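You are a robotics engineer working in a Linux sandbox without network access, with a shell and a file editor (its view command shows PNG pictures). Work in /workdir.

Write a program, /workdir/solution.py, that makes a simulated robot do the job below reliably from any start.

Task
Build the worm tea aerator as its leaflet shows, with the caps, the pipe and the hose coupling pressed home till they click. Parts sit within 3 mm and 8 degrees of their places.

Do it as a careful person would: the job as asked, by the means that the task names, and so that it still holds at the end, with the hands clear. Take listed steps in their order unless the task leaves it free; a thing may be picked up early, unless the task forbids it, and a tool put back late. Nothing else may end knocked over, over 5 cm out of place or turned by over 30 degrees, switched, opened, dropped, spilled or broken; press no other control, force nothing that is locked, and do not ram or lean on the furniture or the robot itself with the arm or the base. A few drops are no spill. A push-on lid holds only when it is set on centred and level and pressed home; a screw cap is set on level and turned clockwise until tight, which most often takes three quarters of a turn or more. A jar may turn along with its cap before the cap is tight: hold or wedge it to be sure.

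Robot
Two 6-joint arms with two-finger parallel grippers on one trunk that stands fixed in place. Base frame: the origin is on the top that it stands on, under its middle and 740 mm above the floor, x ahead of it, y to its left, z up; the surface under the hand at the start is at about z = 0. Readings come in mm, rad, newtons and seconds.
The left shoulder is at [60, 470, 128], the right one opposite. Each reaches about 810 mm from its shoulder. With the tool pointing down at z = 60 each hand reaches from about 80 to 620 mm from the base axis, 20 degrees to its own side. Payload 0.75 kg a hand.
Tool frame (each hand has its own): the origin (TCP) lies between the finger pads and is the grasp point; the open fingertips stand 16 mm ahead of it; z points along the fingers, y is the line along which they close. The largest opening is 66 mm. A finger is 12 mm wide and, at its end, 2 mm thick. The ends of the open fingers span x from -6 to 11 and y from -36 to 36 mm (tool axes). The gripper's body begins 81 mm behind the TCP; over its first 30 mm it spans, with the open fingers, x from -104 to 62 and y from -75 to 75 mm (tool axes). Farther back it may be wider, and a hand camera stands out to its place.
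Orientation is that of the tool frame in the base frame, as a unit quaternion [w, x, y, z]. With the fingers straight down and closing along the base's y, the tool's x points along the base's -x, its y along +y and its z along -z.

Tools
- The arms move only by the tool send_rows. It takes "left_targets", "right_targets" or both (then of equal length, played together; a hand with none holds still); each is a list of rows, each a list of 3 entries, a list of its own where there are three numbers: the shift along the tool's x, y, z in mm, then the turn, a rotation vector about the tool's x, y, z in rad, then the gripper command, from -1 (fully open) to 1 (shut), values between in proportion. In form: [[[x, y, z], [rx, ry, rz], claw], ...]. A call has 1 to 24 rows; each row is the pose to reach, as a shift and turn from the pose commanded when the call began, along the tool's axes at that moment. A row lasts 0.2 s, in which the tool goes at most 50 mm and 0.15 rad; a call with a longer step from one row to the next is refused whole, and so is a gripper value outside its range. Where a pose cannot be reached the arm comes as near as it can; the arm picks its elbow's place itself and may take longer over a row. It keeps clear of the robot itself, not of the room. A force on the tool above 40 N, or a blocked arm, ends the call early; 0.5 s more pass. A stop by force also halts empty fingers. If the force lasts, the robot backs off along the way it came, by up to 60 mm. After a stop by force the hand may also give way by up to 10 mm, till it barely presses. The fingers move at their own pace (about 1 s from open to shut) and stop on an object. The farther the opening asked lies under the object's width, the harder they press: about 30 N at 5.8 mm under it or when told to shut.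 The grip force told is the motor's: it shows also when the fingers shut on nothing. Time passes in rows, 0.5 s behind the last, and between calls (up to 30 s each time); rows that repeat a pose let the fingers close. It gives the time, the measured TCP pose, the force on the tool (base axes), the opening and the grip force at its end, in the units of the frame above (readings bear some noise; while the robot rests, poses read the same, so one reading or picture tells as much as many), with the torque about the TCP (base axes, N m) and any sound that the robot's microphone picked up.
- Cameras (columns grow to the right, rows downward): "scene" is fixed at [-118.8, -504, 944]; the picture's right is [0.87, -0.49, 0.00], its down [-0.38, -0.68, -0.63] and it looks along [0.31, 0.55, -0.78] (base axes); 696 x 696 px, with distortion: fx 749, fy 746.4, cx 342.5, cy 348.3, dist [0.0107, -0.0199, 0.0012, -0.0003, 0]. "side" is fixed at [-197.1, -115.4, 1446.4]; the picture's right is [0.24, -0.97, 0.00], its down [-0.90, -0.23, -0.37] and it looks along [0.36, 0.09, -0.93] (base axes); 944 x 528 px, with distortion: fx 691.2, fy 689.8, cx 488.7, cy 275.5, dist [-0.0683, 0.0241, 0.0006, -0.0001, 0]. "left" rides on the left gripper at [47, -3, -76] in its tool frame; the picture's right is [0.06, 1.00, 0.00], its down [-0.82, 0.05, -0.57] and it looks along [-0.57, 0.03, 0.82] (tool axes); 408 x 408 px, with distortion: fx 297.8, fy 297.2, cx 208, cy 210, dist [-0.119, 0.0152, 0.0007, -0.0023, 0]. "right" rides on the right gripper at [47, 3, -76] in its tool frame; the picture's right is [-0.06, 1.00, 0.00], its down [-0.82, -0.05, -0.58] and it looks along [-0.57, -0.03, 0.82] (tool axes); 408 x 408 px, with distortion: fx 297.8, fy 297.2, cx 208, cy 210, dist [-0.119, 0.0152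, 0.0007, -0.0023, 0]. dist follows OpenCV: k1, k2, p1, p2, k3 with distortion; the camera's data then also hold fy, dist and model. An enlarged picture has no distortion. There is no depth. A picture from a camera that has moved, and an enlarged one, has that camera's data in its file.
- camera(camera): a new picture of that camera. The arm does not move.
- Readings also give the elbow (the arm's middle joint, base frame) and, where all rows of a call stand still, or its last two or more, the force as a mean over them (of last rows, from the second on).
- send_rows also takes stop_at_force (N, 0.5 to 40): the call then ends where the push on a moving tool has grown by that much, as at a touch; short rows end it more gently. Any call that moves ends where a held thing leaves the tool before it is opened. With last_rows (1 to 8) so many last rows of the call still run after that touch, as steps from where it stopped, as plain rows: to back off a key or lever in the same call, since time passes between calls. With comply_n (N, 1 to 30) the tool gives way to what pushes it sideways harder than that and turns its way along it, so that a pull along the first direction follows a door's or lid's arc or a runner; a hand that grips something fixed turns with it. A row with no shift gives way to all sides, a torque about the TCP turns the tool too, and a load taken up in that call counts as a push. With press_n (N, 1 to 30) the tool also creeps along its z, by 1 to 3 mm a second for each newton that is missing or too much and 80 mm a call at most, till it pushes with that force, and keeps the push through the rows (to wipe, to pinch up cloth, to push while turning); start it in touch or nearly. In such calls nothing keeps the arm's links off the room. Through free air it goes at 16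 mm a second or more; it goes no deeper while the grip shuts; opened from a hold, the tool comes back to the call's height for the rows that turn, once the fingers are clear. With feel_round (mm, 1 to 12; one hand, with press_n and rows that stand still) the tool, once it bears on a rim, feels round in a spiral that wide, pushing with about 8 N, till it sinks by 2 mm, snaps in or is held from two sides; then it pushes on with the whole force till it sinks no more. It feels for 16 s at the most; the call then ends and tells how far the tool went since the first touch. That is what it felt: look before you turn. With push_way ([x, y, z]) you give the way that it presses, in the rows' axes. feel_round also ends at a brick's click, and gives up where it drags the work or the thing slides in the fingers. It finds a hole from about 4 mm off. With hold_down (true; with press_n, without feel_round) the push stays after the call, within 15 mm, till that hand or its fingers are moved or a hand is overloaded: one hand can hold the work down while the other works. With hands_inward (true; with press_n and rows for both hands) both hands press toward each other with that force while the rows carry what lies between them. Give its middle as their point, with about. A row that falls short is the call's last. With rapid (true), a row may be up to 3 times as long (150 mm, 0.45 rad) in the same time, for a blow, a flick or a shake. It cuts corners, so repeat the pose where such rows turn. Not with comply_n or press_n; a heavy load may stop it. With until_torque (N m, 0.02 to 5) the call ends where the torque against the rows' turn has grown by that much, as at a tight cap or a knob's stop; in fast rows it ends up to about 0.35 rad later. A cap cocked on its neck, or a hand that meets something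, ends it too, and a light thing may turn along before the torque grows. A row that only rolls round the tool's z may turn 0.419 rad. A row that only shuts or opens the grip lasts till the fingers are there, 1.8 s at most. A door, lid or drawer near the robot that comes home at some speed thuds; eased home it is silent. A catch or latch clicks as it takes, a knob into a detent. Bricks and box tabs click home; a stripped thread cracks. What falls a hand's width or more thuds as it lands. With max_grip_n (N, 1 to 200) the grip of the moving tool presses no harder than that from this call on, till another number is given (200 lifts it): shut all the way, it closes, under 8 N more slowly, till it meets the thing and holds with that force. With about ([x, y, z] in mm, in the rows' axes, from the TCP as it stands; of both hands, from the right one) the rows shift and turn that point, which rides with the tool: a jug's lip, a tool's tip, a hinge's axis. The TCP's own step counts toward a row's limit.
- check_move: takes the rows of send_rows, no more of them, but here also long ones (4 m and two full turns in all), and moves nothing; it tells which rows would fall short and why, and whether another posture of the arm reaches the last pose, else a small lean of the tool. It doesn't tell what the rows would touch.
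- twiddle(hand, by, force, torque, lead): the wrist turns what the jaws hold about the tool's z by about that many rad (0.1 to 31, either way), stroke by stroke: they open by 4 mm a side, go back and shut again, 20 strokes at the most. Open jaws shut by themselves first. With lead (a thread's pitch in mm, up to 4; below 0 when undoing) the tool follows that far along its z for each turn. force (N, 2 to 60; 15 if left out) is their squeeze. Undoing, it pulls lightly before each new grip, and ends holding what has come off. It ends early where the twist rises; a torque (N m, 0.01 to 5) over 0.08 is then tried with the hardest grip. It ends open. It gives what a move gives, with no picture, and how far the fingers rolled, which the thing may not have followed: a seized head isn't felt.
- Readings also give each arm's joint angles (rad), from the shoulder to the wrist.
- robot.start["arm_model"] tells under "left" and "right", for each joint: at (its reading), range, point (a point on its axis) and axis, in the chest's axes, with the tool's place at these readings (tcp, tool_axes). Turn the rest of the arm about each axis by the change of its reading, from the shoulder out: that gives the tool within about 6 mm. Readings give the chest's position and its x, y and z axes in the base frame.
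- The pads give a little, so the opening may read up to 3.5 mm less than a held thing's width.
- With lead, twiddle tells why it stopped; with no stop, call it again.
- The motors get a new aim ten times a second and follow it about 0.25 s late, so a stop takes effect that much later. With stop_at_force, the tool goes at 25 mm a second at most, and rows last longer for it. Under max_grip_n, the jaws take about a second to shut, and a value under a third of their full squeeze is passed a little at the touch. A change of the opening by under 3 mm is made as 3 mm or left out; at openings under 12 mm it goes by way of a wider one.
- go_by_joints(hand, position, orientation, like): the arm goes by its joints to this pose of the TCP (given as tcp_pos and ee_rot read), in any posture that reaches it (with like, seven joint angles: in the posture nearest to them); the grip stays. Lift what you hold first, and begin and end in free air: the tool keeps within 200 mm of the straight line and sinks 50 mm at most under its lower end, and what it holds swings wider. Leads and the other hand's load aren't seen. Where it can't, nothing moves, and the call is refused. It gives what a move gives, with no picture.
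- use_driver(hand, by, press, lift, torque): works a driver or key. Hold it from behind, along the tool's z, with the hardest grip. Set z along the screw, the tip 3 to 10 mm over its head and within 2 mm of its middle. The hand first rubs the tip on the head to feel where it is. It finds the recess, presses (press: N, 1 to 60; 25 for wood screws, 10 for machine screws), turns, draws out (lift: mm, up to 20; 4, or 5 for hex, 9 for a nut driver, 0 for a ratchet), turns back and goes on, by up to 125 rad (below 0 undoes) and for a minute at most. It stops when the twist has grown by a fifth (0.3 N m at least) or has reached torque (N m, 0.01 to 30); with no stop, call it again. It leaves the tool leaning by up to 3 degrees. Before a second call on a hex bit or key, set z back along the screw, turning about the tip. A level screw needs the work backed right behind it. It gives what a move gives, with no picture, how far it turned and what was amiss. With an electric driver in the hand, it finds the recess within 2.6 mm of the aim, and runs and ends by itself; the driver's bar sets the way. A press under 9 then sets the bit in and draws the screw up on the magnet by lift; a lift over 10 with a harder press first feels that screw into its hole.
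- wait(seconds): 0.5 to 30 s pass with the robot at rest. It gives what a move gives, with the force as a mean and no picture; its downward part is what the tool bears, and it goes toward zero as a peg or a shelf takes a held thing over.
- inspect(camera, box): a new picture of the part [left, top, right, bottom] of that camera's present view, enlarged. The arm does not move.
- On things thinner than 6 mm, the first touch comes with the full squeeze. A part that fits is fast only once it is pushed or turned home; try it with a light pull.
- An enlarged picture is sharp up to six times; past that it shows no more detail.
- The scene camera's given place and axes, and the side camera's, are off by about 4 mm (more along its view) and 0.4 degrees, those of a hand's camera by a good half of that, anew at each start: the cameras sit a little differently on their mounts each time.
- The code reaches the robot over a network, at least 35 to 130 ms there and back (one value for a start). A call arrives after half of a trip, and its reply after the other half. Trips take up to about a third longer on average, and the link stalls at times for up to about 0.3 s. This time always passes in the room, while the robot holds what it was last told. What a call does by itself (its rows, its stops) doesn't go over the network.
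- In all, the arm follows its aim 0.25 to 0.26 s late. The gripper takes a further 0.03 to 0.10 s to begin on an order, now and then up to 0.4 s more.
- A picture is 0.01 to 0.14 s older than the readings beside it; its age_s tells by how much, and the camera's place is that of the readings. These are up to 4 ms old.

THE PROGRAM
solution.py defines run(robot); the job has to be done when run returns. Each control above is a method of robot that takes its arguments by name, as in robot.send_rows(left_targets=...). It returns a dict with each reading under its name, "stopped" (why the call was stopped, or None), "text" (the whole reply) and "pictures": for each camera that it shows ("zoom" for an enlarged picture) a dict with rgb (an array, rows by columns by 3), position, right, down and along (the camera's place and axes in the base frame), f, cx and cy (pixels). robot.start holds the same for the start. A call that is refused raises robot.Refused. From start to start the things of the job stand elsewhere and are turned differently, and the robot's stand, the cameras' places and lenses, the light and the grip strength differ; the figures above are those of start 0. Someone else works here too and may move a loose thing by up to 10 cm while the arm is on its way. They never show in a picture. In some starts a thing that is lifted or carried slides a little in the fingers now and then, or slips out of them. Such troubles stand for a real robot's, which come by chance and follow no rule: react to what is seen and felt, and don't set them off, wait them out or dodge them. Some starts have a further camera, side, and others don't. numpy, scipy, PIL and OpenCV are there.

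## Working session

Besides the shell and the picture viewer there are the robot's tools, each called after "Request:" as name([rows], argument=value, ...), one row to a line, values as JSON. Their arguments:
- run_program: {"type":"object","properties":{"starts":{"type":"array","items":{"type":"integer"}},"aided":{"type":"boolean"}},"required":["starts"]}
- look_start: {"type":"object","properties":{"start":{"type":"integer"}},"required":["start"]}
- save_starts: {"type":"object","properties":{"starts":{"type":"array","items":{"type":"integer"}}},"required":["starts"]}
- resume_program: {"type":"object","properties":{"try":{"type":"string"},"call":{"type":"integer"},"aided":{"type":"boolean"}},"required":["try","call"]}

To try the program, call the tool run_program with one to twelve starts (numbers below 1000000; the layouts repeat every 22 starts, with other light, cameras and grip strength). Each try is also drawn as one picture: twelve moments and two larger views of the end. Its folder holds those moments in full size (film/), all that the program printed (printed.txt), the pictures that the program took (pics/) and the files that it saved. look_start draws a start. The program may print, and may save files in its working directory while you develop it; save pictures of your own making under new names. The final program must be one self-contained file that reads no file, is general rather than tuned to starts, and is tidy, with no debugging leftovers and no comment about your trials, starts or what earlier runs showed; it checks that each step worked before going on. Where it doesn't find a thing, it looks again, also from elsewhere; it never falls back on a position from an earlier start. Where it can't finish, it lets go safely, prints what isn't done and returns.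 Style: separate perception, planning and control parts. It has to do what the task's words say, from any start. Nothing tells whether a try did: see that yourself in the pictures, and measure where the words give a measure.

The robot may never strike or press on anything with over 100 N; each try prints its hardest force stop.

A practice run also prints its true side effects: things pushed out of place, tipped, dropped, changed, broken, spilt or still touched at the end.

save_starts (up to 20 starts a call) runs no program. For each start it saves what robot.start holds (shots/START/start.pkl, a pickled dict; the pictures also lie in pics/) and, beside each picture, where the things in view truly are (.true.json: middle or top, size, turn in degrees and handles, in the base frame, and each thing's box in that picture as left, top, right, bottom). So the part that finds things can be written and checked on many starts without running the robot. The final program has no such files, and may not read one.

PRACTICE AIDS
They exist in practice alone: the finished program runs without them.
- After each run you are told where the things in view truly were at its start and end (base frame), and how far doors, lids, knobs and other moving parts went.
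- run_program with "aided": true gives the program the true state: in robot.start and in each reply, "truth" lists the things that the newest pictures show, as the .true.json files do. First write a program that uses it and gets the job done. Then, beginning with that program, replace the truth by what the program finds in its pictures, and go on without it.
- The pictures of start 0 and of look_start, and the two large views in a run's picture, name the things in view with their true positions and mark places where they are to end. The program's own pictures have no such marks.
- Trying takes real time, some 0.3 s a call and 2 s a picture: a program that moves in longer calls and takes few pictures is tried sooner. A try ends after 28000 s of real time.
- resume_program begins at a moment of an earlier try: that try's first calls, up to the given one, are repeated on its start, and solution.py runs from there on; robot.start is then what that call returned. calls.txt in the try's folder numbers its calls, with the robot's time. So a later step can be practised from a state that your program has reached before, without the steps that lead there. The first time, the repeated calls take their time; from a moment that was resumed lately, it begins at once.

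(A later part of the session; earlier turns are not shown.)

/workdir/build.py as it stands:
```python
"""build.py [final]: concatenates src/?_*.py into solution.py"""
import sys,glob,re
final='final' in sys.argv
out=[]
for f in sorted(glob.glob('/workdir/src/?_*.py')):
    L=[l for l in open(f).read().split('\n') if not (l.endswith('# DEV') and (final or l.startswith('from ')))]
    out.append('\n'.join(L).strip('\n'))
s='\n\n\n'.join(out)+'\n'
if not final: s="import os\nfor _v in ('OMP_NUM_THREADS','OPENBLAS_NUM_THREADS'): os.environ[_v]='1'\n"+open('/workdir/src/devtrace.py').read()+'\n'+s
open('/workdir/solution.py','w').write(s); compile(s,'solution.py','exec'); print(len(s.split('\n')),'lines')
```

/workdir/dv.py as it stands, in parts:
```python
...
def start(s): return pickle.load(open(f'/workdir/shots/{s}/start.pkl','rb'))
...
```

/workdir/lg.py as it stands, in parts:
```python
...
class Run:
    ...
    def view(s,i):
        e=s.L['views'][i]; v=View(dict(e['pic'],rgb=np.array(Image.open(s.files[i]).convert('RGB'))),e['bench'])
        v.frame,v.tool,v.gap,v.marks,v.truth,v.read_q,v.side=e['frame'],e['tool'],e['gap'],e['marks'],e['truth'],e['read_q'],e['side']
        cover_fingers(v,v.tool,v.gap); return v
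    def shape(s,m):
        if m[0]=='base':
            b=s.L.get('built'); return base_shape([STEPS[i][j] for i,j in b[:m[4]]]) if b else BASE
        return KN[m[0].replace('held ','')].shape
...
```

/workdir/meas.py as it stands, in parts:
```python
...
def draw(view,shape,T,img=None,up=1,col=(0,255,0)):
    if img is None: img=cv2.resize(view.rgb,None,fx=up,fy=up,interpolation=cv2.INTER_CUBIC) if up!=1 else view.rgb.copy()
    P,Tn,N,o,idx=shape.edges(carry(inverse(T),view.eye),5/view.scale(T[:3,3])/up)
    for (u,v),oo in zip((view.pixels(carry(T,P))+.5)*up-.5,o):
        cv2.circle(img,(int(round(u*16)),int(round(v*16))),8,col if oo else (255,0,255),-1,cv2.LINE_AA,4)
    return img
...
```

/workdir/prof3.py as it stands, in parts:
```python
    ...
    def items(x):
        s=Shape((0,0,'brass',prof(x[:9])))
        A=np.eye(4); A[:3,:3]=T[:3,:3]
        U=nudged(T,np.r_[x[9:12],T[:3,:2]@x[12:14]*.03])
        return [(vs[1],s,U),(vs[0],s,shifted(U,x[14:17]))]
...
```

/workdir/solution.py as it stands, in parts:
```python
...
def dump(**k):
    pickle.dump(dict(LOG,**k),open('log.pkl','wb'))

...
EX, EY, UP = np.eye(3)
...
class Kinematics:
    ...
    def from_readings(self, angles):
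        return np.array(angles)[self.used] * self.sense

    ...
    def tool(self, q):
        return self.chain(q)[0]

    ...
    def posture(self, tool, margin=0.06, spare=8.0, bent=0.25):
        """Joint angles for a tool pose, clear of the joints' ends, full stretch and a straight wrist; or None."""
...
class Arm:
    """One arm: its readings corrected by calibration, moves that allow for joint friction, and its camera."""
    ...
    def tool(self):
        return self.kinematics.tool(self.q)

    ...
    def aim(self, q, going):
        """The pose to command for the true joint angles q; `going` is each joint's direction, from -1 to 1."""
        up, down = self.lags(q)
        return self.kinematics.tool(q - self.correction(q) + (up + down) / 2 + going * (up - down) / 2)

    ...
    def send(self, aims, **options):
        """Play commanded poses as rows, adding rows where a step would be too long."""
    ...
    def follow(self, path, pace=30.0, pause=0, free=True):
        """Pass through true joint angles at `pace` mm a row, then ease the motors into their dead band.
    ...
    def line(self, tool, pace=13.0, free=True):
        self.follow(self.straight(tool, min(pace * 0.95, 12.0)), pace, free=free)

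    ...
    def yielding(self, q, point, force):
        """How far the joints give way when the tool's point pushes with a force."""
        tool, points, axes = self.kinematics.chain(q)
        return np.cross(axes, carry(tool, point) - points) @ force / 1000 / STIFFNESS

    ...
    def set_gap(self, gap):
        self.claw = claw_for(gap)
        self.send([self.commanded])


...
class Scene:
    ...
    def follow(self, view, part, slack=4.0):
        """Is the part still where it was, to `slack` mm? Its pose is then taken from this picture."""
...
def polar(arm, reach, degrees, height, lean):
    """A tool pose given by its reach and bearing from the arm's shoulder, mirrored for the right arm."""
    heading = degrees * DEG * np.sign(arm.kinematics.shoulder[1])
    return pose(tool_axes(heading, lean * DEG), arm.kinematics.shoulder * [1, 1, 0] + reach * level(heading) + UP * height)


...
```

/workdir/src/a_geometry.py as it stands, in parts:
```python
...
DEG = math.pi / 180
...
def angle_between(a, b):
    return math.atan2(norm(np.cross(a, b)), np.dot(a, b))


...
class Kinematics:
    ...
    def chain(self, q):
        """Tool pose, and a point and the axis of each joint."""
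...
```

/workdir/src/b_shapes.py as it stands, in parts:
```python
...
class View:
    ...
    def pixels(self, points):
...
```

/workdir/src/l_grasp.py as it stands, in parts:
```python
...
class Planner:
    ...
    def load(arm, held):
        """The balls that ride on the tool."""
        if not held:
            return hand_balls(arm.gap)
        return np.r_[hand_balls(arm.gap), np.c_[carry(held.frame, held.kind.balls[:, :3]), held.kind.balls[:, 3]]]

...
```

View /workdir/tmp/m.png

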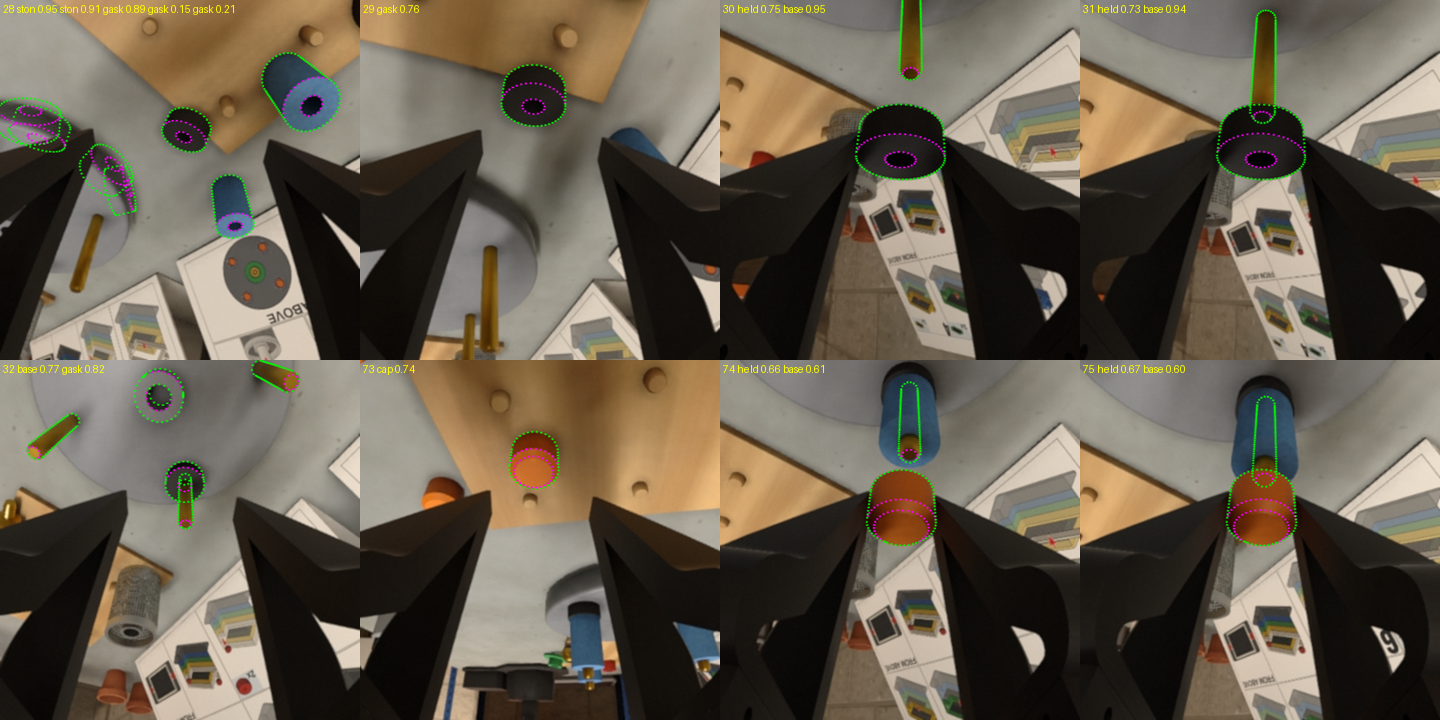

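```bash
cd /workdir && cat > srv4.py <<'E'
from lg import *
R=Run(sys.argv[1]); M=R.L['moves']; a,b=map(float,sys.argv[2:4])
for m in M:
    if a<m['t']<b:
        print('%6.1f'%m['t'],'F' if m['free'] else ' ','want',np.clip((m['goal']-m['start'])/DEG,-9.99,9.99),'lack',(m['goal']-m['q'])/DEG,'go',''.join('+' if g>.9 else '-' if g<-.9 else '.' for g in m['going']),'band',((m['lags'][0]-m['lags'][1])/DEG))
E
python3 srv4.py 009_start4 187 230; python3 srv4.py 009_start4 684 704
```

```text
 187.4 F want [-9.99  9.99 -9.99  0.18  9.99 -0.43] lack [ 0.08  0.24  1.81 -0.33 -1.34 -0.2 ] go -+-++- band [0.35 1.66 1.04 0.42 0.27 0.42]
 189.8 F want [ 0.17  1.03  3.06 -0.4  -2.37  0.21] lack [-0.29  0.    0.66 -0.07 -0.51 -0.16] go +++--+ band [ 0.29  1.86  0.64  0.16 -0.13  0.58]
 191.3 F want [-0.29  0.    0.66 -0.07 -0.51 -0.16] lack [ 0.04  0.07  0.16 -0.19  0.18  0.14] go -.+--- band [0.06 1.86 1.04 0.22 0.27 0.46]
 192.9 F want [ 0.04  0.07  0.16 -0.19  0.18  0.14] lack [ 0.02  0.03 -0.05 -0.11  0.18  0.01] go +++-++ band [0.03 1.86 1.11 0.36 0.13 0.34]
 194.8 F want [ 0.12  0.4   0.11 -0.44 -0.06  0.18] lack [ 0.15  0.09 -0.18 -0.15  0.19  0.21] go +++--+ band [0.04 1.89 1.07 0.46 0.27 0.35]
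 196.4 F want [ 0.15  0.09 -0.18 -0.15  0.19  0.21] lack [ 0.15 -0.07  0.38 -0.14 -0.04  0.31] go ++--++ band [0.16 1.96 0.92 0.57 0.12 0.52]
 198.0 F want [ 0.15 -0.07  0.38 -0.14 -0.04  0.31] lack [ 0.    0.03 -0.27 -0.12  0.51  0.16] go +-+--+ band [0.28 1.91 0.62 0.69 0.08 0.77]
 199.5 F want [ 0.    0.03 -0.27 -0.12  0.51  0.16] lack [-0.07  0.09 -0.03  0.34  0.09 -0.43] go ..--++ band [ 0.28  1.88  0.4   0.78 -0.32  0.9 ]
 201.1 F want [-0.07  0.09 -0.03  0.34  0.09 -0.43] lack [-0.1  -0.01  0.1  -0.11  0.02  0.05] go -+.++- band [ 0.28  1.88  0.43  0.5  -0.24  0.56]
 202.7 F want [-0.1  -0.01  0.1  -0.11  0.02  0.05] lack [ 0.12  0.05  0.23 -0.13 -0.33 -0.14] go -.+-.+ band [ 0.37  1.88  0.43  0.41 -0.23  0.52]
 205.1   want [ 0.12  0.42  1.81 -0.14 -2.29 -0.13] lack [ 0.03  0.17  0.98  0.16 -1.24  0.3 ] go +++--- band [ 0.27  1.88  0.62  0.52 -0.23  0.4 ]
 207.0   want [ 0.03 -0.45 -2.    0.17  2.37  0.27] lack [-0.02  0.15  0.14 -0.12 -0.18  0.12] go .--+++ band [ 0.27  1.88  0.62  0.52 -0.23  0.4 ]
 208.9 F want [-0.02  0.27  0.86 -0.11 -0.99 -0.  ] lack [-0.02 -0.07  0.08  0.16 -0.39  0.11] go .++--. band [ 0.27  1.88  0.62  0.52 -0.23  0.4 ]
 210.5 F want [-0.02 -0.07  0.08  0.16 -0.39  0.11] lack [-0.01 -0.04 -0.22 -0.14  0.07  0.02] go .-++-+ band [0.27 1.82 0.68 0.39 0.08 0.4 ]
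 212.1 F want [-0.01 -0.04 -0.22 -0.14  0.07  0.02] lack [-0.05  0.36 -0.34 -0.12 -0.05 -0.02] go .---+. band [0.27 1.86 0.51 0.27 0.02 0.42]
 213.7 F want [-0.05  0.36 -0.34 -0.12 -0.05 -0.02] lack [-0.02  0.28  0.04  0.21 -0.22  0.1 ] go -+---. band [ 0.27  1.57  0.78  0.37 -0.01  0.42]
 215.3 F want [-0.02  0.28  0.04  0.21 -0.22  0.1 ] lack [-0.06 -0.19  0.26 -0.13 -0.27 -0.13] go .+++-+ band [0.29 1.79 0.75 0.2  0.16 0.42]
 216.9 F want [-0.06 -0.19  0.26 -0.13 -0.27 -0.13] lack [-0.03 -0.12  0.22 -0.2  -0.04  0.01] go --+--- band [0.29 1.64 0.95 0.1  0.37 0.32]
 218.9 F want [-0.04  0.1   0.83 -0.19 -0.92 -0.02] lack [ 0.05  0.06 -0.16  0.14  0.24  0.01] go -++--. band [0.32 1.74 1.07 0.26 0.4  0.31]
 220.5 F want [ 0.05  0.06 -0.16  0.14  0.24  0.01] lack [-0.22  0.06 -0.03  0.17 -0.05 -0.27] go ++-++. band [0.28 1.78 0.94 0.15 0.21 0.31]
 222.0 F want [-0.22  0.06 -0.03  0.17 -0.05 -0.27] lack [-0.22  0.02  0.18  0.19 -0.05 -0.27] go -+.+-- band [0.1  1.83 0.96 0.28 0.17 0.31]
 223.6 F want [-0.22  0.02  0.18  0.19 -0.05 -0.27] lack [ 0.1   0.02  0.13 -0.28 -0.05 -0.  ] go -.++-- band [0.28 1.85 0.96 0.44 0.21 0.53]
 225.2 F want [ 0.1   0.02  0.13 -0.28 -0.05 -0.  ] lack [ 0.08  0.07 -0.15 -0.04  0.23  0.24] go +.+--. band [0.2  1.85 1.07 0.22 0.25 0.53]
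 226.8 F want [ 0.08  0.07 -0.15 -0.04  0.23  0.24] lack [ 0.07  0.03  0.18 -0.04 -0.07  0.23] go ++--++ band [0.26 1.85 0.95 0.25 0.07 0.53]
 229.2   want [ 0.07  0.41  1.76 -0.05 -2.02  0.25] lack [-0.04  0.22 -0.21 -0.01  0.31  0.07] go +++--+ band [0.32 1.88 0.8  0.28 0.02 0.71]
 684.2 F want [ 0.3  -2.16  7.19 -0.43 -8.56  0.31] lack [ 0.02  0.11  0.67 -0.5  -0.22  0.01] go +-+--+ band [0.22 1.95 0.5  0.07 0.02 0.34]
 685.7 F want [ 0.02  0.11  0.67 -0.5  -0.22  0.01] lack [-0.17 -0.19  0.46 -0.01 -0.4  -0.26] go .++--. band [0.23 1.86 0.9  0.47 0.2  0.34]
 687.3 F want [-0.17 -0.19  0.46 -0.01 -0.4  -0.26] lack [-0.01  0.32 -0.11  0.01  0.15 -0.17] go --+.-- band [0.23 1.71 1.09 0.47 0.52 0.34]
 688.9 F want [-0.01  0.32 -0.11  0.01  0.15 -0.17] lack [-0.02  0.26  0.03  0.03 -0.03  0.24] go .+-.+- band [0.24 1.46 1.   0.47 0.39 0.47]
 690.5 F want [-0.02  0.26  0.03  0.03 -0.03  0.24] lack [ 0.02 -0.01  0.19 -0.23 -0.29 -0.01] go .+...+ band [0.24 1.67 0.98 0.47 0.37 0.28]
 692.8 F want [-0.08  1.51 -1.54 -0.01  1.64 -0.07] lack [-0.07 -0.21  0.78 -0.06 -0.34 -0.09] go -+-.+- band [0.24 1.67 0.97 0.47 0.37 0.28]
 694.6 F want [-0.07 -0.21  0.78 -0.06 -0.34 -0.09] lack [ 0.03 -0.26  0.32 -0.1   0.01  0.02] go --+--- band [0.3  1.5  0.71 0.47 0.1  0.35]
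 696.2 F want [ 0.03 -0.26  0.32 -0.1   0.01  0.02] lack [ 0.02  0.06  0.03 -0.08  0.14  0.01] go .-+-.. band [0.27 1.71 0.8  0.55 0.09 0.33]
 697.8 F want [ 0.02  0.06  0.03 -0.08  0.14  0.01] lack [ 0.06 -0.05  0.03 -0.11  0.09  0.05] go .+.-+. band [0.27 1.66 0.8  0.62 0.09 0.33]
 699.4 F want [ 0.06 -0.05  0.03 -0.11  0.09  0.05] lack [-0.01  0.04 -0.04  0.4  -0.14 -0.09] go +-.-++ band [0.27 1.62 0.8  0.7  0.17 0.33]
 700.9 F want [-0.01  0.04 -0.04  0.4  -0.14 -0.09] lack [-0.01  0.06 -0.01  0.11  0.17 -0.17] go .+-+-- band [0.27 1.59 0.8  0.38 0.05 0.26]
 703.3   want [-0.01  0.51  1.47  0.11 -1.76 -0.18] lack [ 0.11 -0.    0.25 -0.4  -0.08  0.38] go .+++-- band [ 0.27  1.64  0.81  0.47 -0.08  0.4 ]
```

```bash
cd /workdir && cat > tmp/exp_servo.py <<'E'

def run(robot):
    arm=Arm(robot,'left'); K=arm.kinematics; D=[]
    def pin(T):
        x,y,z,w=Rotation.from_matrix(T[:3,:3]).as_quat()
        r=arm.call('go_by_joints',hand='left',position=T[:3,3].tolist(),orientation=[w,x,y,z]); arm.commanded=T; return r
    raw={}
    call=arm.call
    def c2(name,**k):
        r=call(name,**k); raw['r']=r; return r
    arm.call=c2
    def rec(tag,qc):
        r=raw['r']; D.append((tag,qc,K.from_readings(r['left_joint angles']),arm.read_q,arm.read_tool,arm.force,np.array(r['left_ft_torque'])))
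    def cmd(qc,tag,n=2):
        arm.send([K.tool(qc)]*n); rec(tag,qc)
    q=K.posture(polar(arm,330,-40,300,10))
    arm.send([K.tool(q)]*4); rec('unpinned',q)
    T=polar(arm,340,-45,290,10); pin(T); cmd(K.posture(T),'pinned')
    arm.send([K.tool(q)]*4); rec('pinned',q)
    q=K.posture(polar(arm,560,-78,150,20))
    for a in np.linspace(K.posture(T),q,10): arm.send([K.tool(a)])
    for k in range(60):
        tri=lambda p,a:a*(abs((k/p+.25)%1-.5)*4-1)
        cmd(q+np.array([tri(20,.45),tri(40,1.6),tri(30,1.0),tri(24,.6),tri(16,.5),tri(20,.6)])*DEG,'tri')
    arm.set_gap(0)
    for r,az,lean in((540,-80,20),(360,-79,40)):
        arm.follow([K.posture(polar(arm,r,az,100,lean))],free=False)
        arm.line(polar(arm,r,az,8,lean),free=False); arm.line(polar(arm,r,az,8,lean),free=False)
        q=arm.q; p=np.array([4,0,16.])
        try:
            for F in (0,4,8,12,16,20,24,28,20,10,0):
                qc=q+arm.yielding(q,p,-UP*F); T=arm.aim(qc,np.zeros(6)); cmd(K.posture(T),'press',4)
        except Trouble as e: print(e)
        arm.line(polar(arm,r,az,100,lean),free=False)
    pickle.dump(D,open('servo.pkl','wb'))
E
python3 build.py; cat tmp/exp_servo.py >> solution.py
```

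```text
2120 lines
```

Request:
run_program(starts=[0])

```text
start 0: the program crashed; ended at 99 s after 90 calls; force stops 0; side effects: none; picture: runs/010_start0/film.png
truly, at the start (base frame, mm): rubber gasket middle [288.0, 501.0, 6.0], turned -148.0 degrees; air stone middle [408.0, 496.0, 23.0], turned 101.0 degrees; rubber gasket middle [448.0, 339.0, 6.0], turned 68.0 degrees; air stone middle [357.0, 367.0, 32.0], turned -16.0 degrees; rubber gasket middle [444.0, 432.0, 6.0], turned 148.0 degrees; air stone middle [355.0, 490.0, 23.0], turned -20.0 degrees; rubber gasket middle [352.0, 243.0, 15.0], turned -11.0 degrees; air stone middle [285.0, 373.0, 32.0], turned -68.0 degrees; spacer collar middle [434.0, -76.0, 11.0], turned 46.0 degrees; mesh basket middle [328.0, -175.0, 49.0], turned -157.0 degrees; basket lid middle [205.0, -207.0, 18.0], turned -79.0 degrees; stone cap middle [201.0, 436.0, 9.0], turned -139.0 degrees; stone cap middle [196.0, 386.0, 9.0], turned -156.0 degrees; stone cap middle [202.0, 271.0, 9.0], turned 20.0 degrees; stone cap middle [226.0, 317.0, 18.0], turned 77.0 degrees; air pipe middle [368.0, -271.0, 92.0], turned -90.0 degrees
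truly, at the end (base frame, mm): rubber gasket middle [288.0, 501.0, 6.0], turned -148.0 degrees; air stone middle [408.0, 496.0, 23.0], turned 101.0 degrees; rubber gasket middle [448.0, 339.0, 6.0], turned 68.0 degrees; air stone middle [357.0, 367.0, 32.0], turned -16.0 degrees; rubber gasket middle [444.0, 432.0, 6.0], turned 148.0 degrees; air stone middle [355.0, 490.0, 23.0], turned -20.0 degrees; rubber gasket middle [352.0, 243.0, 15.0], turned -11.0 degrees; air stone middle [285.0, 373.0, 32.0], turned -68.0 degrees; spacer collar middle [434.0, -76.0, 11.0], turned 46.0 degrees; mesh basket middle [328.0, -175.0, 49.0], turned -157.0 degrees; basket lid middle [205.0, -207.0, 18.0], turned -79.0 degrees; stone cap middle [201.0, 436.0, 9.0], turned -139.0 degrees; stone cap middle [196.0, 386.0, 9.0], turned -156.0 degrees; stone cap middle [202.0, 271.0, 9.0], turned 20.0 degrees; stone cap middle [226.0, 317.0, 18.0], turned 77.0 degrees; air pipe middle [368.0, -271.0, 92.0], turned -90.0 degrees
Traceback (most recent call last):
  File "solution.py", line 2146, in run
    arm.follow([K.posture(polar(arm,r,az,100,lean))],free=False)
    ~~~~~~~~~~^^^^^^^^^^^^^^^^^^^^^^^^^^^^^^^^^^^^^^^^^^^^^^^^^^
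  File "solution.py", line 889, in follow
    step = difference(self.kinematics.tool(q), self.kinematics.tool(last))
                      ~~~~~~~~~~~~~~~~~~~~^^^
  File "solution.py", line 157, in tool
    return self.chain(q)[0]
           ~~~~~~~~~~^^^
  File "solution.py", line 145, in chain
    waist = turn(UP * q[0])
                      ~^^^
TypeError: 'NoneType' object is not subscriptable
```

```bash
cd /workdir && sed -i 's/(360,-79,40)/(430,-79,25)/; s/^        arm.line(polar(arm,r,az,100,lean),free=False)/        pickle.dump(D,open("servo.pkl","wb")); arm.line(polar(arm,r,az,100,lean),free=False)/' tmp/exp_servo.py; python3 build.py; cat tmp/exp_servo.py >> solution.py; sed -n 1,4p runs/010_start0/calls.txt | cut -c1-300
```

```text
2120 lines
1 2.2 s send_rows
2 3.1 s go_by_joints
3 4.1 s send_rows
4 5.5 s send_rows
```

Request:
run_program(starts=[0], aided=true)

```text
start 0: the program crashed; ended at 105 s after 92 calls; force stops 1, the hardest at 47 N; side effects: none; picture: runs/011_start0/film.png
truly, at the start (base frame, mm): rubber gasket middle [288.0, 501.0, 6.0], turned -148.0 degrees; air stone middle [408.0, 496.0, 23.0], turned 101.0 degrees; rubber gasket middle [448.0, 339.0, 6.0], turned 68.0 degrees; air stone middle [357.0, 367.0, 32.0], turned -16.0 degrees; rubber gasket middle [444.0, 432.0, 6.0], turned 148.0 degrees; air stone middle [355.0, 490.0, 23.0], turned -20.0 degrees; rubber gasket middle [352.0, 243.0, 15.0], turned -11.0 degrees; air stone middle [285.0, 373.0, 32.0], turned -68.0 degrees; spacer collar middle [434.0, -76.0, 11.0], turned 46.0 degrees; mesh basket middle [328.0, -175.0, 49.0], turned -157.0 degrees; basket lid middle [205.0, -207.0, 18.0], turned -79.0 degrees; stone cap middle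 [201.0, 436.0, 9.0], turned -139.0 degrees; stone cap middle [196.0, 386.0, 9.0], turned -156.0 degrees; stone cap middle [202.0, 271.0, 9.0], turned 20.0 degrees; stone cap middle [226.0, 317.0, 18.0], turned 77.0 degrees; air pipe middle [368.0, -271.0, 92.0], turned -90.0 degrees
truly, at the end (base frame, mm): rubber gasket middle [288.0, 501.0, 6.0], turned -148.0 degrees; air stone middle [408.0, 496.0, 23.0], turned 101.0 degrees; rubber gasket middle [448.0, 339.0, 6.0], turned 68.0 degrees; air stone middle [357.0, 367.0, 32.0], turned -16.0 degrees; rubber gasket middle [444.0, 432.0, 6.0], turned 148.0 degrees; air stone middle [355.0, 490.0, 23.0], turned -20.0 degrees; rubber gasket middle [352.0, 243.0, 15.0], turned -11.0 degrees; air stone middle [285.0, 373.0, 32.0], turned -68.0 degrees; spacer collar middle [434.0, -76.0, 11.0], turned 46.0 degrees; mesh basket middle [328.0, -175.0, 49.0], turned -157.0 degrees; basket lid middle [205.0, -207.0, 18.0], turned -79.0 degrees; stone cap middle [201.0, 436.0, 9.0], turned -139.0 degrees; stone cap middle [196.0, 386.0, 9.0], turned -156.0 degrees; stone cap middle [202.0, 271.0, 9.0], turned 20.0 degrees; stone cap middle [226.0, 317.0, 18.0], turned 77.0 degrees; air pipe middle [368.0, -271.0, 92.0], turned -90.0 degrees
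Traceback (most recent call last):
  File "solution.py", line 2147, in run
    arm.line(polar(arm,r,az,8,lean),free=False); arm.line(polar(arm,r,az,8,lean),free=False)
    ~~~~~~~~^^^^^^^^^^^^^^^^^^^^^^^^^^^^^^^^^^^
  File "solution.py", line 915, in line
    self.follow(self.straight(tool, min(pace * 0.95, 12.0)), pace, free=free)
    ~~~~~~~~~~~^^^^^^^^^^^^^^^^^^^^^^^^^^^^^^^^^^^^^^^^^^^^^^^^^^^^^^^^^^^^^^
  File "solution.py", line 894, in follow
    self.send(aims + aims[-1:] * (3 - pause) + [self.aim(last, going * 0.3)])
    ~~~~~~~~~^^^^^^^^^^^^^^^^^^^^^^^^^^^^^^^^^^^^^^^^^^^^^^^^^^^^^^^^^^^^^^^^
  File "solution.py", line 880, in send
    self.call('send_rows', **{self.side + '_targets': targets}, **options)
    ~~~~~~~~~^^^^^^^^^^^^^^^^^^^^^^^^^^^^^^^^^^^^^^^^^^^^^^^^^^^^^^^^^^^^^
  File "solution.py", line 2129, in c2
    r=call(name,**k); raw['r']=r; return r
  File "solution.py", line 864, in call
    raise (Bump if 'force' in reply['stopped'] or 'block' in reply['stopped'] else Slip)(reply['stopped'])
<run_path>.Bump: stopped in row 10 (left hand): the force on the tool passed its limit at 47 N (the readings are from after the stop); the commanded pose is now the measured one
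```

```bash
cd /workdir && cat > srv5.py <<'E'
from lg import *
import matplotlib
E
cat > srv5.py <<'E'
from lg import *
D=pickle.load(open(sys.argv[1]+'/servo.pkl','rb'))
class R: start=start(0)
arm=Arm(R,'left'); K=arm.kinematics
for t,qc,qj,qp,T,F,M in D:
    if t in('pinned','unpinned'): print(t,(qc-qj)/DEG,(qc-qp)/DEG)
X=[d for d in D if d[0]=='tri']; qc,qj,qp=[np.array([d[i] for d in X])/DEG for i in(1,2,3)]; m=qc.mean(0)
im=np.full((600,1200,3),255,np.uint8)
for j in range(6):
    o=np.array([j%3*400+200,j//3*300+150]); s=110/np.ptp(qc[:,j])*2
    for Y,c in((qj,(255,0,0)),(qp,(0,0,255))):
        P=(np.c_[qc[:,j]-m[j],-(Y[:,j]-m[j])]*s+o).astype(np.int32); cv2.polylines(im,[P],False,c,1,cv2.LINE_AA)
        for p in P: cv2.circle(im,tuple(map(int,p)),2,c,-1)
    cv2.line(im,tuple(map(int,o+[-120,120])),tuple(map(int,o+[120,-120])),(0,160,0)); cv2.putText(im,'j%d range %.1f'%(j,np.ptp(qc[:,j])),tuple(map(int,o-[190,130])),0,.5,(0,0,0))
Image.fromarray(im).save('tmp/m.png')
print('joint-pose sd',(qj-qp).std(0),(qj-qp).mean(0))
for t,qc,qj,qp,T,F,M in D:
    if t=='press':
        tool,P,A=K.chain(qp); tau=(np.cross(A,tool[:3,3]-P)@F/1000+A@M)
        print((qc-qp)/DEG,'F',F,'tau',-tau,'tcp',T[:3,3])
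E
python3 srv5.py runs/011_start0
```

```text
unpinned [-0.01 -0.66  0.24 -0.11 -0.2   0.17] [-0.07 -0.58  0.23 -0.02 -0.24  0.26]
pinned [-0.02 -0.24  0.07 -0.11 -0.4   0.  ] [-0.06 -0.25  0.05 -0.05 -0.39 -0.01]
pinned [-0.12 -1.18 -0.57  0.11  0.31 -0.11] [-0.11 -1.09 -0.58  0.13  0.39  0.02]
joint-pose sd [0.05 0.05 0.09 0.07 0.09 0.07] [ 0.04  0.04 -0.06 -0.01  0.07  0.09]
[-0.02 -1.22 -0.33  0.22 -0.2  -0.08] F [ 1.   0.6 -0.4] tau [-0.58 -0.48 -0.49 -0.19 -0.32 -0.03] tcp [153.8 -63.3  20.6]
[-0.02 -0.75  0.03  0.22  0.06 -0.17] F [ 1.4 -3.3  1.7] tau [-0.47  1.4   1.83 -0.07  0.88  0.03] tcp [153.7 -62.8  20.5]
[-0.01 -0.3   0.34 -0.06  0.42  0.02] F [ 2.1 -8.9  5.3] tau [-0.31  3.65  4.59  0.03  1.88  0.06] tcp [154.1 -62.2  20. ]
[ 0.04  0.21  0.58 -0.21  1.01  0.15] F [  2.4 -13.6   9.2] tau [ 0.02  6.25  7.44 -0.08  3.02 -0.04] tcp [154.  -62.2  20. ]
[-0.02  0.68  0.95  0.04  1.27 -0.08] F [ 1.1 -4.9 10.3] tau [-0.17  6.45  5.43  0.05  2.    0.06] tcp [153.9 -61.7  19.9]
[-0.05  1.11  1.38  0.16  1.58 -0.19] F [  2.1 -13.   14.2] tau [ 0.13  9.16  9.16  0.05  3.52 -0.01] tcp [153.9 -61.7  19.9]
[-0.05  1.62  1.66  0.14  2.05 -0.18] F [  2.  -11.   16.1] tau [ 0.02 10.32  9.49 -0.09  3.64 -0.07] tcp [153.8 -61.5  20. ]
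[-0.04  2.1   1.98  0.16  2.51 -0.28] F [  4.  -14.9  21.1] tau [-0.81 13.35 12.41 -0.04  4.64  0.11] tcp [153.7 -61.4  19.9]
[-0.09  1.16  1.33  0.31  1.48 -0.41] F [  2.  -13.2  15. ] tau [ 0.18  9.57  9.44  0.02  3.57 -0.02] tcp [153.8 -61.2  20. ]
[-0.05 -0.01  0.48  0.07  0.36 -0.2 ] F [ 2.5 -8.3  9.3] tau [-0.53  5.68  5.67 -0.21  1.98 -0.05] tcp [154.  -61.2  20. ]
[-0.02 -1.18 -0.37  0.02 -0.05 -0.04] F [ 1.5 -5.5 -1. ] tau [-0.22 -0.17  1.31 -0.15  0.76 -0.08] tcp [154.3 -63.6  21. ]
```

View /workdir/tmp/m.png

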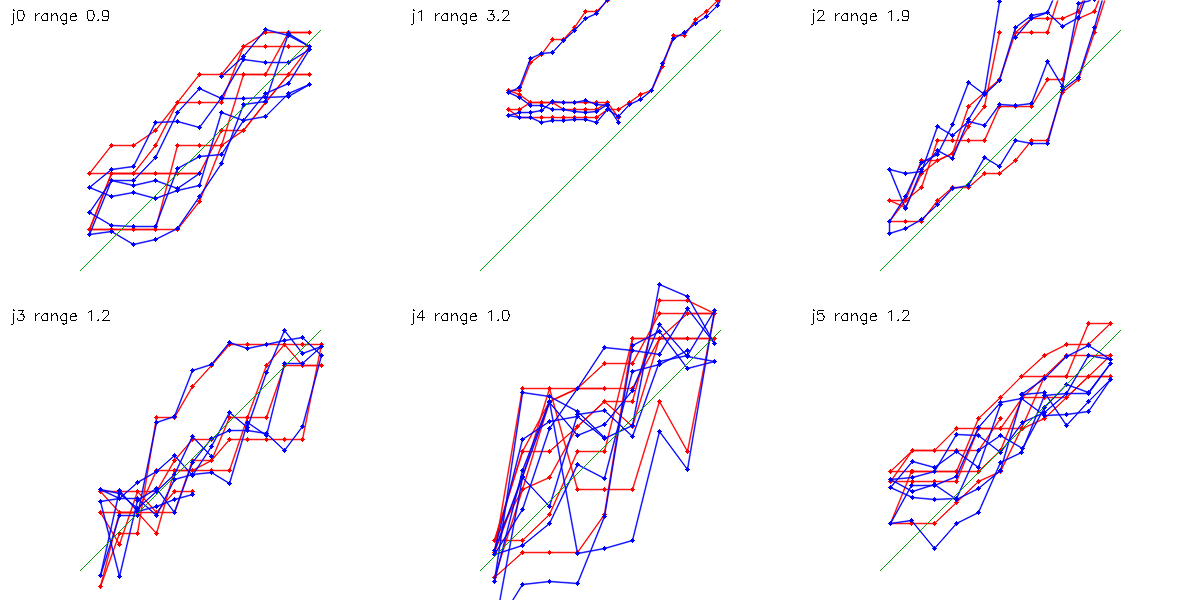

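```bash
cd /workdir && cat > srv6.py <<'E'
from lg import *
D=pickle.load(open('runs/011_start0/servo.pkl','rb'))
X=[d for d in D if d[0]=='tri']; qc,qj,qp=[np.array([d[i] for d in X])/DEG for i in(1,2,3)]; m=qc.mean(0); print(m)
for k in range(44): print('%2d'%k,' | '.join('%5.2f %5.2f'%(qc[k,j]-m[j],qj[k,j]-m[j]) for j in range(6)),X[k][5])
E
python3 srv6.py
```

```text
[-78.    27.61  67.41  -0.06  64.7    0.  ]
 0 -0.00 -0.09 |  0.27  0.47 | -0.00  1.00 |  0.06  0.06 |  0.02  0.28 | -0.00  0.17 [-2.1 10.4 -1.9]
 1 -0.09 -0.09 |  0.11  0.70 | -0.13  0.37 | -0.04  0.06 | -0.10  0.28 | -0.12 -0.00 [-2.8 11.3 -1.9]
 2 -0.18 -0.09 | -0.05  0.70 | -0.27  0.20 | -0.14 -0.05 | -0.23  0.28 | -0.24 -0.00 [-2.8  9.3 -1.7]
 3 -0.27 -0.09 | -0.21  0.70 | -0.40 -0.03 | -0.24 -0.23 | -0.35  0.28 | -0.36 -0.00 [-3.3 10.2 -2.5]
 4 -0.36 -0.09 | -0.37  0.70 | -0.53 -0.09 | -0.34 -0.23 | -0.48 -0.47 | -0.48 -0.00 [ 0.  -3.7 -0.3]
 5 -0.45 -0.32 | -0.53  0.70 | -0.67 -0.20 | -0.44 -0.23 | -0.35 -0.12 | -0.60 -0.17 [-1.5  7.7 -4.4]
 6 -0.36 -0.32 | -0.69  0.70 | -0.80 -0.49 | -0.54 -0.23 | -0.23  0.28 | -0.48 -0.17 [-1.1  3.9 -2.8]
 7 -0.27 -0.32 | -0.85  0.70 | -0.93 -0.43 | -0.44 -0.34 | -0.10 -0.18 | -0.36 -0.17 [  3.1 -11.3   1.6]
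 8 -0.18 -0.32 | -1.01  0.70 | -0.93 -0.43 | -0.34 -0.34 |  0.02 -0.18 | -0.24 -0.17 [ 1.8 -8.7 -1.6]
 9 -0.09  0.02 | -1.17  0.58 | -0.80 -0.43 | -0.24 -0.46 |  0.15 -0.18 | -0.12  0.11 [  2.9 -14.3   0.5]
10 -0.00  0.02 | -1.33  0.58 | -0.67 -0.32 | -0.14 -0.11 |  0.27  0.22 | -0.00  0.11 [  2.9 -11.6   0.3]
11  0.09  0.02 | -1.17  0.47 | -0.53  0.08 | -0.04 -0.11 |  0.40 -0.01 |  0.12  0.11 [  3.2 -14.8   0. ]
12  0.18  0.08 | -1.01  0.47 | -0.40  0.08 |  0.06 -0.11 |  0.52  0.62 |  0.24  0.17 [ 0.3 -0.4 -3. ]
13  0.27  0.19 | -0.85  0.47 | -0.27  0.08 |  0.16 -0.11 |  0.40  0.62 |  0.36  0.29 [ 1.  -6.8  0.9]
14  0.36  0.31 | -0.69  0.47 | -0.13  0.08 |  0.26  0.17 |  0.27  0.51 |  0.48  0.40 [ 0.  -2.3  0.3]
15  0.45  0.42 | -0.53  0.47 | -0.00  0.37 |  0.36  0.17 |  0.15  0.11 |  0.60  0.52 [ 0.9 -6.7  2.3]
16  0.36  0.42 | -0.37  0.47 |  0.13  0.37 |  0.46  0.46 |  0.02  0.22 |  0.48  0.52 [-0.7  3.9 -1.6]
17  0.27  0.42 | -0.21  0.47 |  0.27  0.37 |  0.56  0.46 | -0.10  0.11 |  0.36  0.52 [ 0.6 -4.8  2.6]
18  0.18  0.42 | -0.05  0.47 |  0.40  0.60 |  0.66  0.46 | -0.23 -0.12 |  0.24  0.40 [-1.   5.1  0.5]
19  0.09  0.19 |  0.11  0.58 |  0.53  0.60 |  0.56  0.46 | -0.35 -0.18 |  0.12  0.29 [ 0.7 -0.6  4.2]
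20 -0.00  0.19 |  0.27  0.58 |  0.67  1.12 |  0.46  0.58 | -0.48 -0.58 | -0.00  0.11 [ 1.4 -2.2  3.5]
21 -0.09  0.19 |  0.43  0.70 |  0.80  1.17 |  0.36  0.46 | -0.35 -0.47 | -0.12  0.11 [ 0.5 -2.9  4.1]
22 -0.18  0.08 |  0.59  0.81 |  0.93  1.52 |  0.26  0.17 | -0.23 -0.47 | -0.24  0.11 [-0.5  1.7  1.8]
23 -0.27  0.02 |  0.75  0.87 |  0.93  1.52 |  0.16  0.17 | -0.10 -0.47 | -0.36 -0.00 [-0.6 -2.1  4.4]
24 -0.36  0.02 |  0.91  1.21 |  0.80  1.52 |  0.06 -0.05 |  0.02 -0.29 | -0.48 -0.00 [-1.3  7.9 -0.8]
25 -0.45 -0.09 |  1.07  1.67 |  0.67  1.17 | -0.04 -0.11 |  0.15  0.51 | -0.60 -0.11 [-2.1 13.6 -2.6]
26 -0.36 -0.09 |  1.23  1.67 |  0.53  1.12 | -0.14 -0.11 |  0.27  0.51 | -0.48 -0.11 [-2.2  9.3 -1.6]
27 -0.27 -0.09 |  1.39  1.90 |  0.40  1.12 | -0.24 -0.11 |  0.40  0.51 | -0.36 -0.11 [-2.6 11.6 -2.3]
28 -0.18 -0.09 |  1.55  2.02 |  0.27  1.12 | -0.34 -0.34 |  0.52  0.51 | -0.24 -0.11 [-2.  11.5 -1.5]
29 -0.09 -0.09 |  1.71  2.19 |  0.13  1.00 | -0.44 -0.34 |  0.40  0.51 | -0.12 -0.11 [-3.  12.6 -2.8]
30 -0.00 -0.09 |  1.87  2.42 | -0.00  0.60 | -0.54 -0.34 |  0.27  0.51 | -0.00 -0.00 [-2.6 12.7 -2.9]
31  0.09  0.08 |  1.71  2.47 | -0.13  0.48 | -0.44 -0.51 |  0.15  0.28 |  0.12  0.29 [-3.   6.6 -1.1]
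32  0.18  0.08 |  1.55  2.47 | -0.27  0.37 | -0.34 -0.23 |  0.02  0.28 |  0.24  0.29 [-1.8  7.7 -1.6]
33  0.27  0.19 |  1.39  2.47 | -0.40 -0.03 | -0.24 -0.34 | -0.10  0.28 |  0.36  0.29 [-3.   8.3 -2.9]
34  0.36  0.31 |  1.23  2.47 | -0.53 -0.09 | -0.14 -0.34 | -0.23  0.22 |  0.48  0.40 [-1.4  6.5 -2.6]
35  0.45  0.31 |  1.07  2.47 | -0.67 -0.09 | -0.04 -0.05 | -0.35 -0.01 |  0.60  0.40 [-0.1  3.6 -2. ]
36  0.36  0.31 |  0.91  2.47 | -0.80 -0.43 |  0.06 -0.05 | -0.48 -0.41 |  0.48  0.40 [ 0.   1.5 -2.8]
37  0.27  0.31 |  0.75  2.42 | -0.93 -0.60 |  0.16  0.06 | -0.35 -0.01 |  0.36  0.40 [-0.9  4.4 -4.2]
38  0.18  0.31 |  0.59  2.42 | -0.93 -0.60 |  0.26  0.06 | -0.23 -0.01 |  0.24  0.40 [ 0.5 -0.2 -3. ]
39  0.09  0.31 |  0.43  2.42 | -0.80 -0.60 |  0.36  0.06 | -0.10  0.11 |  0.12  0.40 [ 0.3 -1.9 -2.8]
40 -0.00  0.31 |  0.27  2.42 | -0.67 -0.60 |  0.46  0.06 |  0.02  0.22 | -0.00  0.29 [  3.  -10.4  -0.8]
41 -0.09  0.19 |  0.11  2.19 | -0.53 -0.43 |  0.56  0.06 |  0.15  0.22 | -0.12  0.17 [  2.7 -16.    0.4]
42 -0.18  0.02 | -0.05  2.02 | -0.40 -0.32 |  0.66  0.58 |  0.27  0.68 | -0.24 -0.11 [ 0.1  0.6 -3.9]
43 -0.27 -0.09 | -0.21  2.02 | -0.27 -0.32 |  0.56  0.58 |  0.40  0.68 | -0.36 -0.11 [  2.4 -10.1  -0.1]
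```

```bash
cd /workdir && python3 lg.py 009_start0 31 32 59 60; grep "near look" runs/009_start0/trace.txt | cut -c1-100; python3 - <<'E'
from lg import *
R=Run('009_start0')
for i in(31,32,59,60): print(i,[(m[0],m[1][:3,3],round(angle_between(m[1][:3,2],UP)/DEG),np.round(m[2:],2)) for m in R.L['views'][i]['marks'] if m[0] in('gasket','cap')])
print({k:(v[0]/DEG,v[1][:3,3]) for k,v in R.L['arms'].items()})
E
```

```text
 114.8 c63 v27    near look [-0.04  0.05 -0.6 ] 0.00
 196.1 c102 v38    near look [ 0.07  0.13 -0.42] 0.00
 252.1 c131 v43    near look [-0.19 -0.2   0.4 ] 0.00
 304.4 c159 v48    near look [-0.31  0.27 -0.08] 0.00
 368.9 c196 v55    near look [-0.21  0.18  0.75] 0.00
 443.2 c232 v64    near look [-0.22  0.17 -1.66] 0.00
 498.1 c261 v69    near look [-0.41  0.44 -1.3 ] 0.00
31 [('gasket', array([442.89, 342.02,   5.89]), 0, array([0.55, 0.36, 0.73, 1.  ])), ('gasket', array([442.89, 342.02,   5.89]), 0, array([0.55, 0.37, 0.73, 1.  ])), ('gasket', array([438.49, 435.94,   5.24]), 2, array([0.75, 0.85, 1.17, 1.  ])), ('gasket', array([442.89, 342.02,   5.89]), 0, array([0.55, 0.31, 0.7 , 1.  ])), ('gasket', array([423.37, 352.33,  15.91]), 32, array([0.26, 0.6 , 0.56, 1.  ])), ('gasket', array([423.52, 322.1 ,  16.28]), 31, array([0.28, 0.7 , 0.63, 0.96])), ('gasket', array([442.89, 342.02,   5.89]), 0, array([0.55, 0.62, 0.85, 1.  ])), ('gasket', array([436.5 , 369.01,  11.53]), 22, array([0.15, 0.78, 0.54, 0.97])), ('gasket', array([442.34, 342.13,   6.56]), 2, array([ 0.52, 84.  ]))]
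32 [('gasket', array([442.36, 342.12,   6.48]), 0, array([  0.45, 112.  ]))]
59 [('cap', array([190.46, 386.7 ,   6.91]), 1, array([0.85, 0.97, 1.33, 1.  ])), ('cap', array([221.65, 317.13,  15.46]), 2, array([0.63, 0.86, 1.06, 1.  ]))]
60 [('cap', array([220.8 , 317.74,  16.8 ]), 1, array([  0.5, 107. ]))]
{'left': (array([ 0.78,  0.16, -0.37, -0.8 ,  2.58, -0.44, -0.01, -0.01, -0.09]), array([ 2.42,  0.73, -3.41])), 'right': (array([ 1.23,  0.16, -0.15, -2.03, -0.99,  0.53, -0.01, -0.  , -0.04]), array([-0.2 ,  0.62,  0.66]))}
```

View /workdir/tmp/m.png

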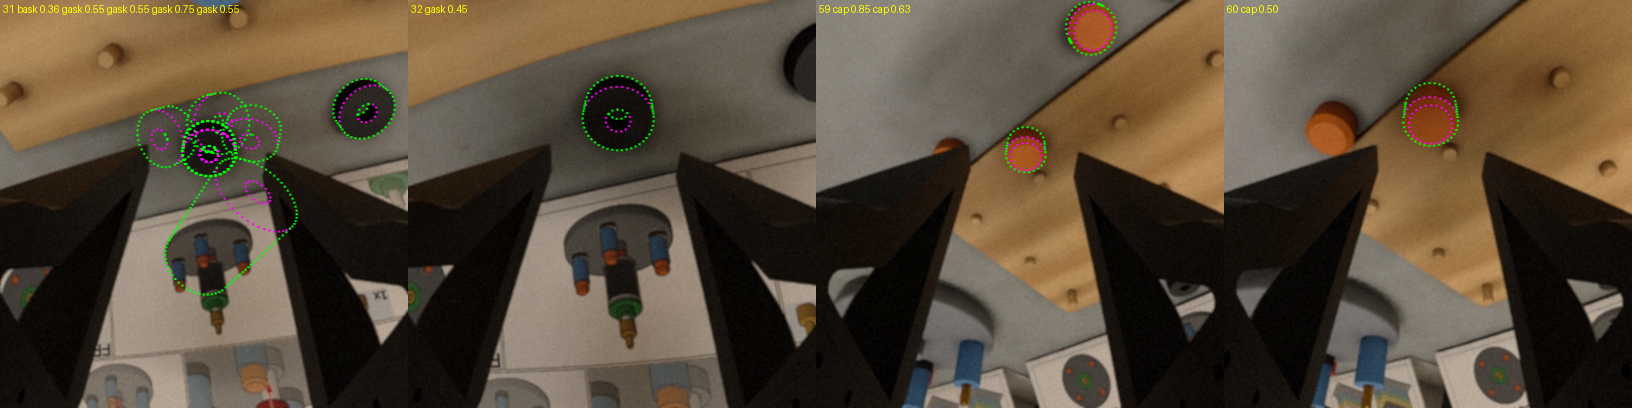

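```bash
cd /workdir && python3 - <<'E'
from lg import *
R=Run('009_start4'); out=[]
for i in(31,43,75):
    v=R.view(i); m=v.marks[0]; c=v.pixels(m[1][:3,3]).astype(int); up=4
    v.rgb=(255*(v.rgb/255.)**.55).astype(np.uint8)
    im=draw(v,R.shape(m),m[1],None,up); out.append(im[(c[1]-65)*up:(c[1]+55)*up,(c[0]-65)*up:(c[0]+65)*up])
Image.fromarray(np.hstack(out)).save('tmp/m.png')
E
```

```text
(no output)
```

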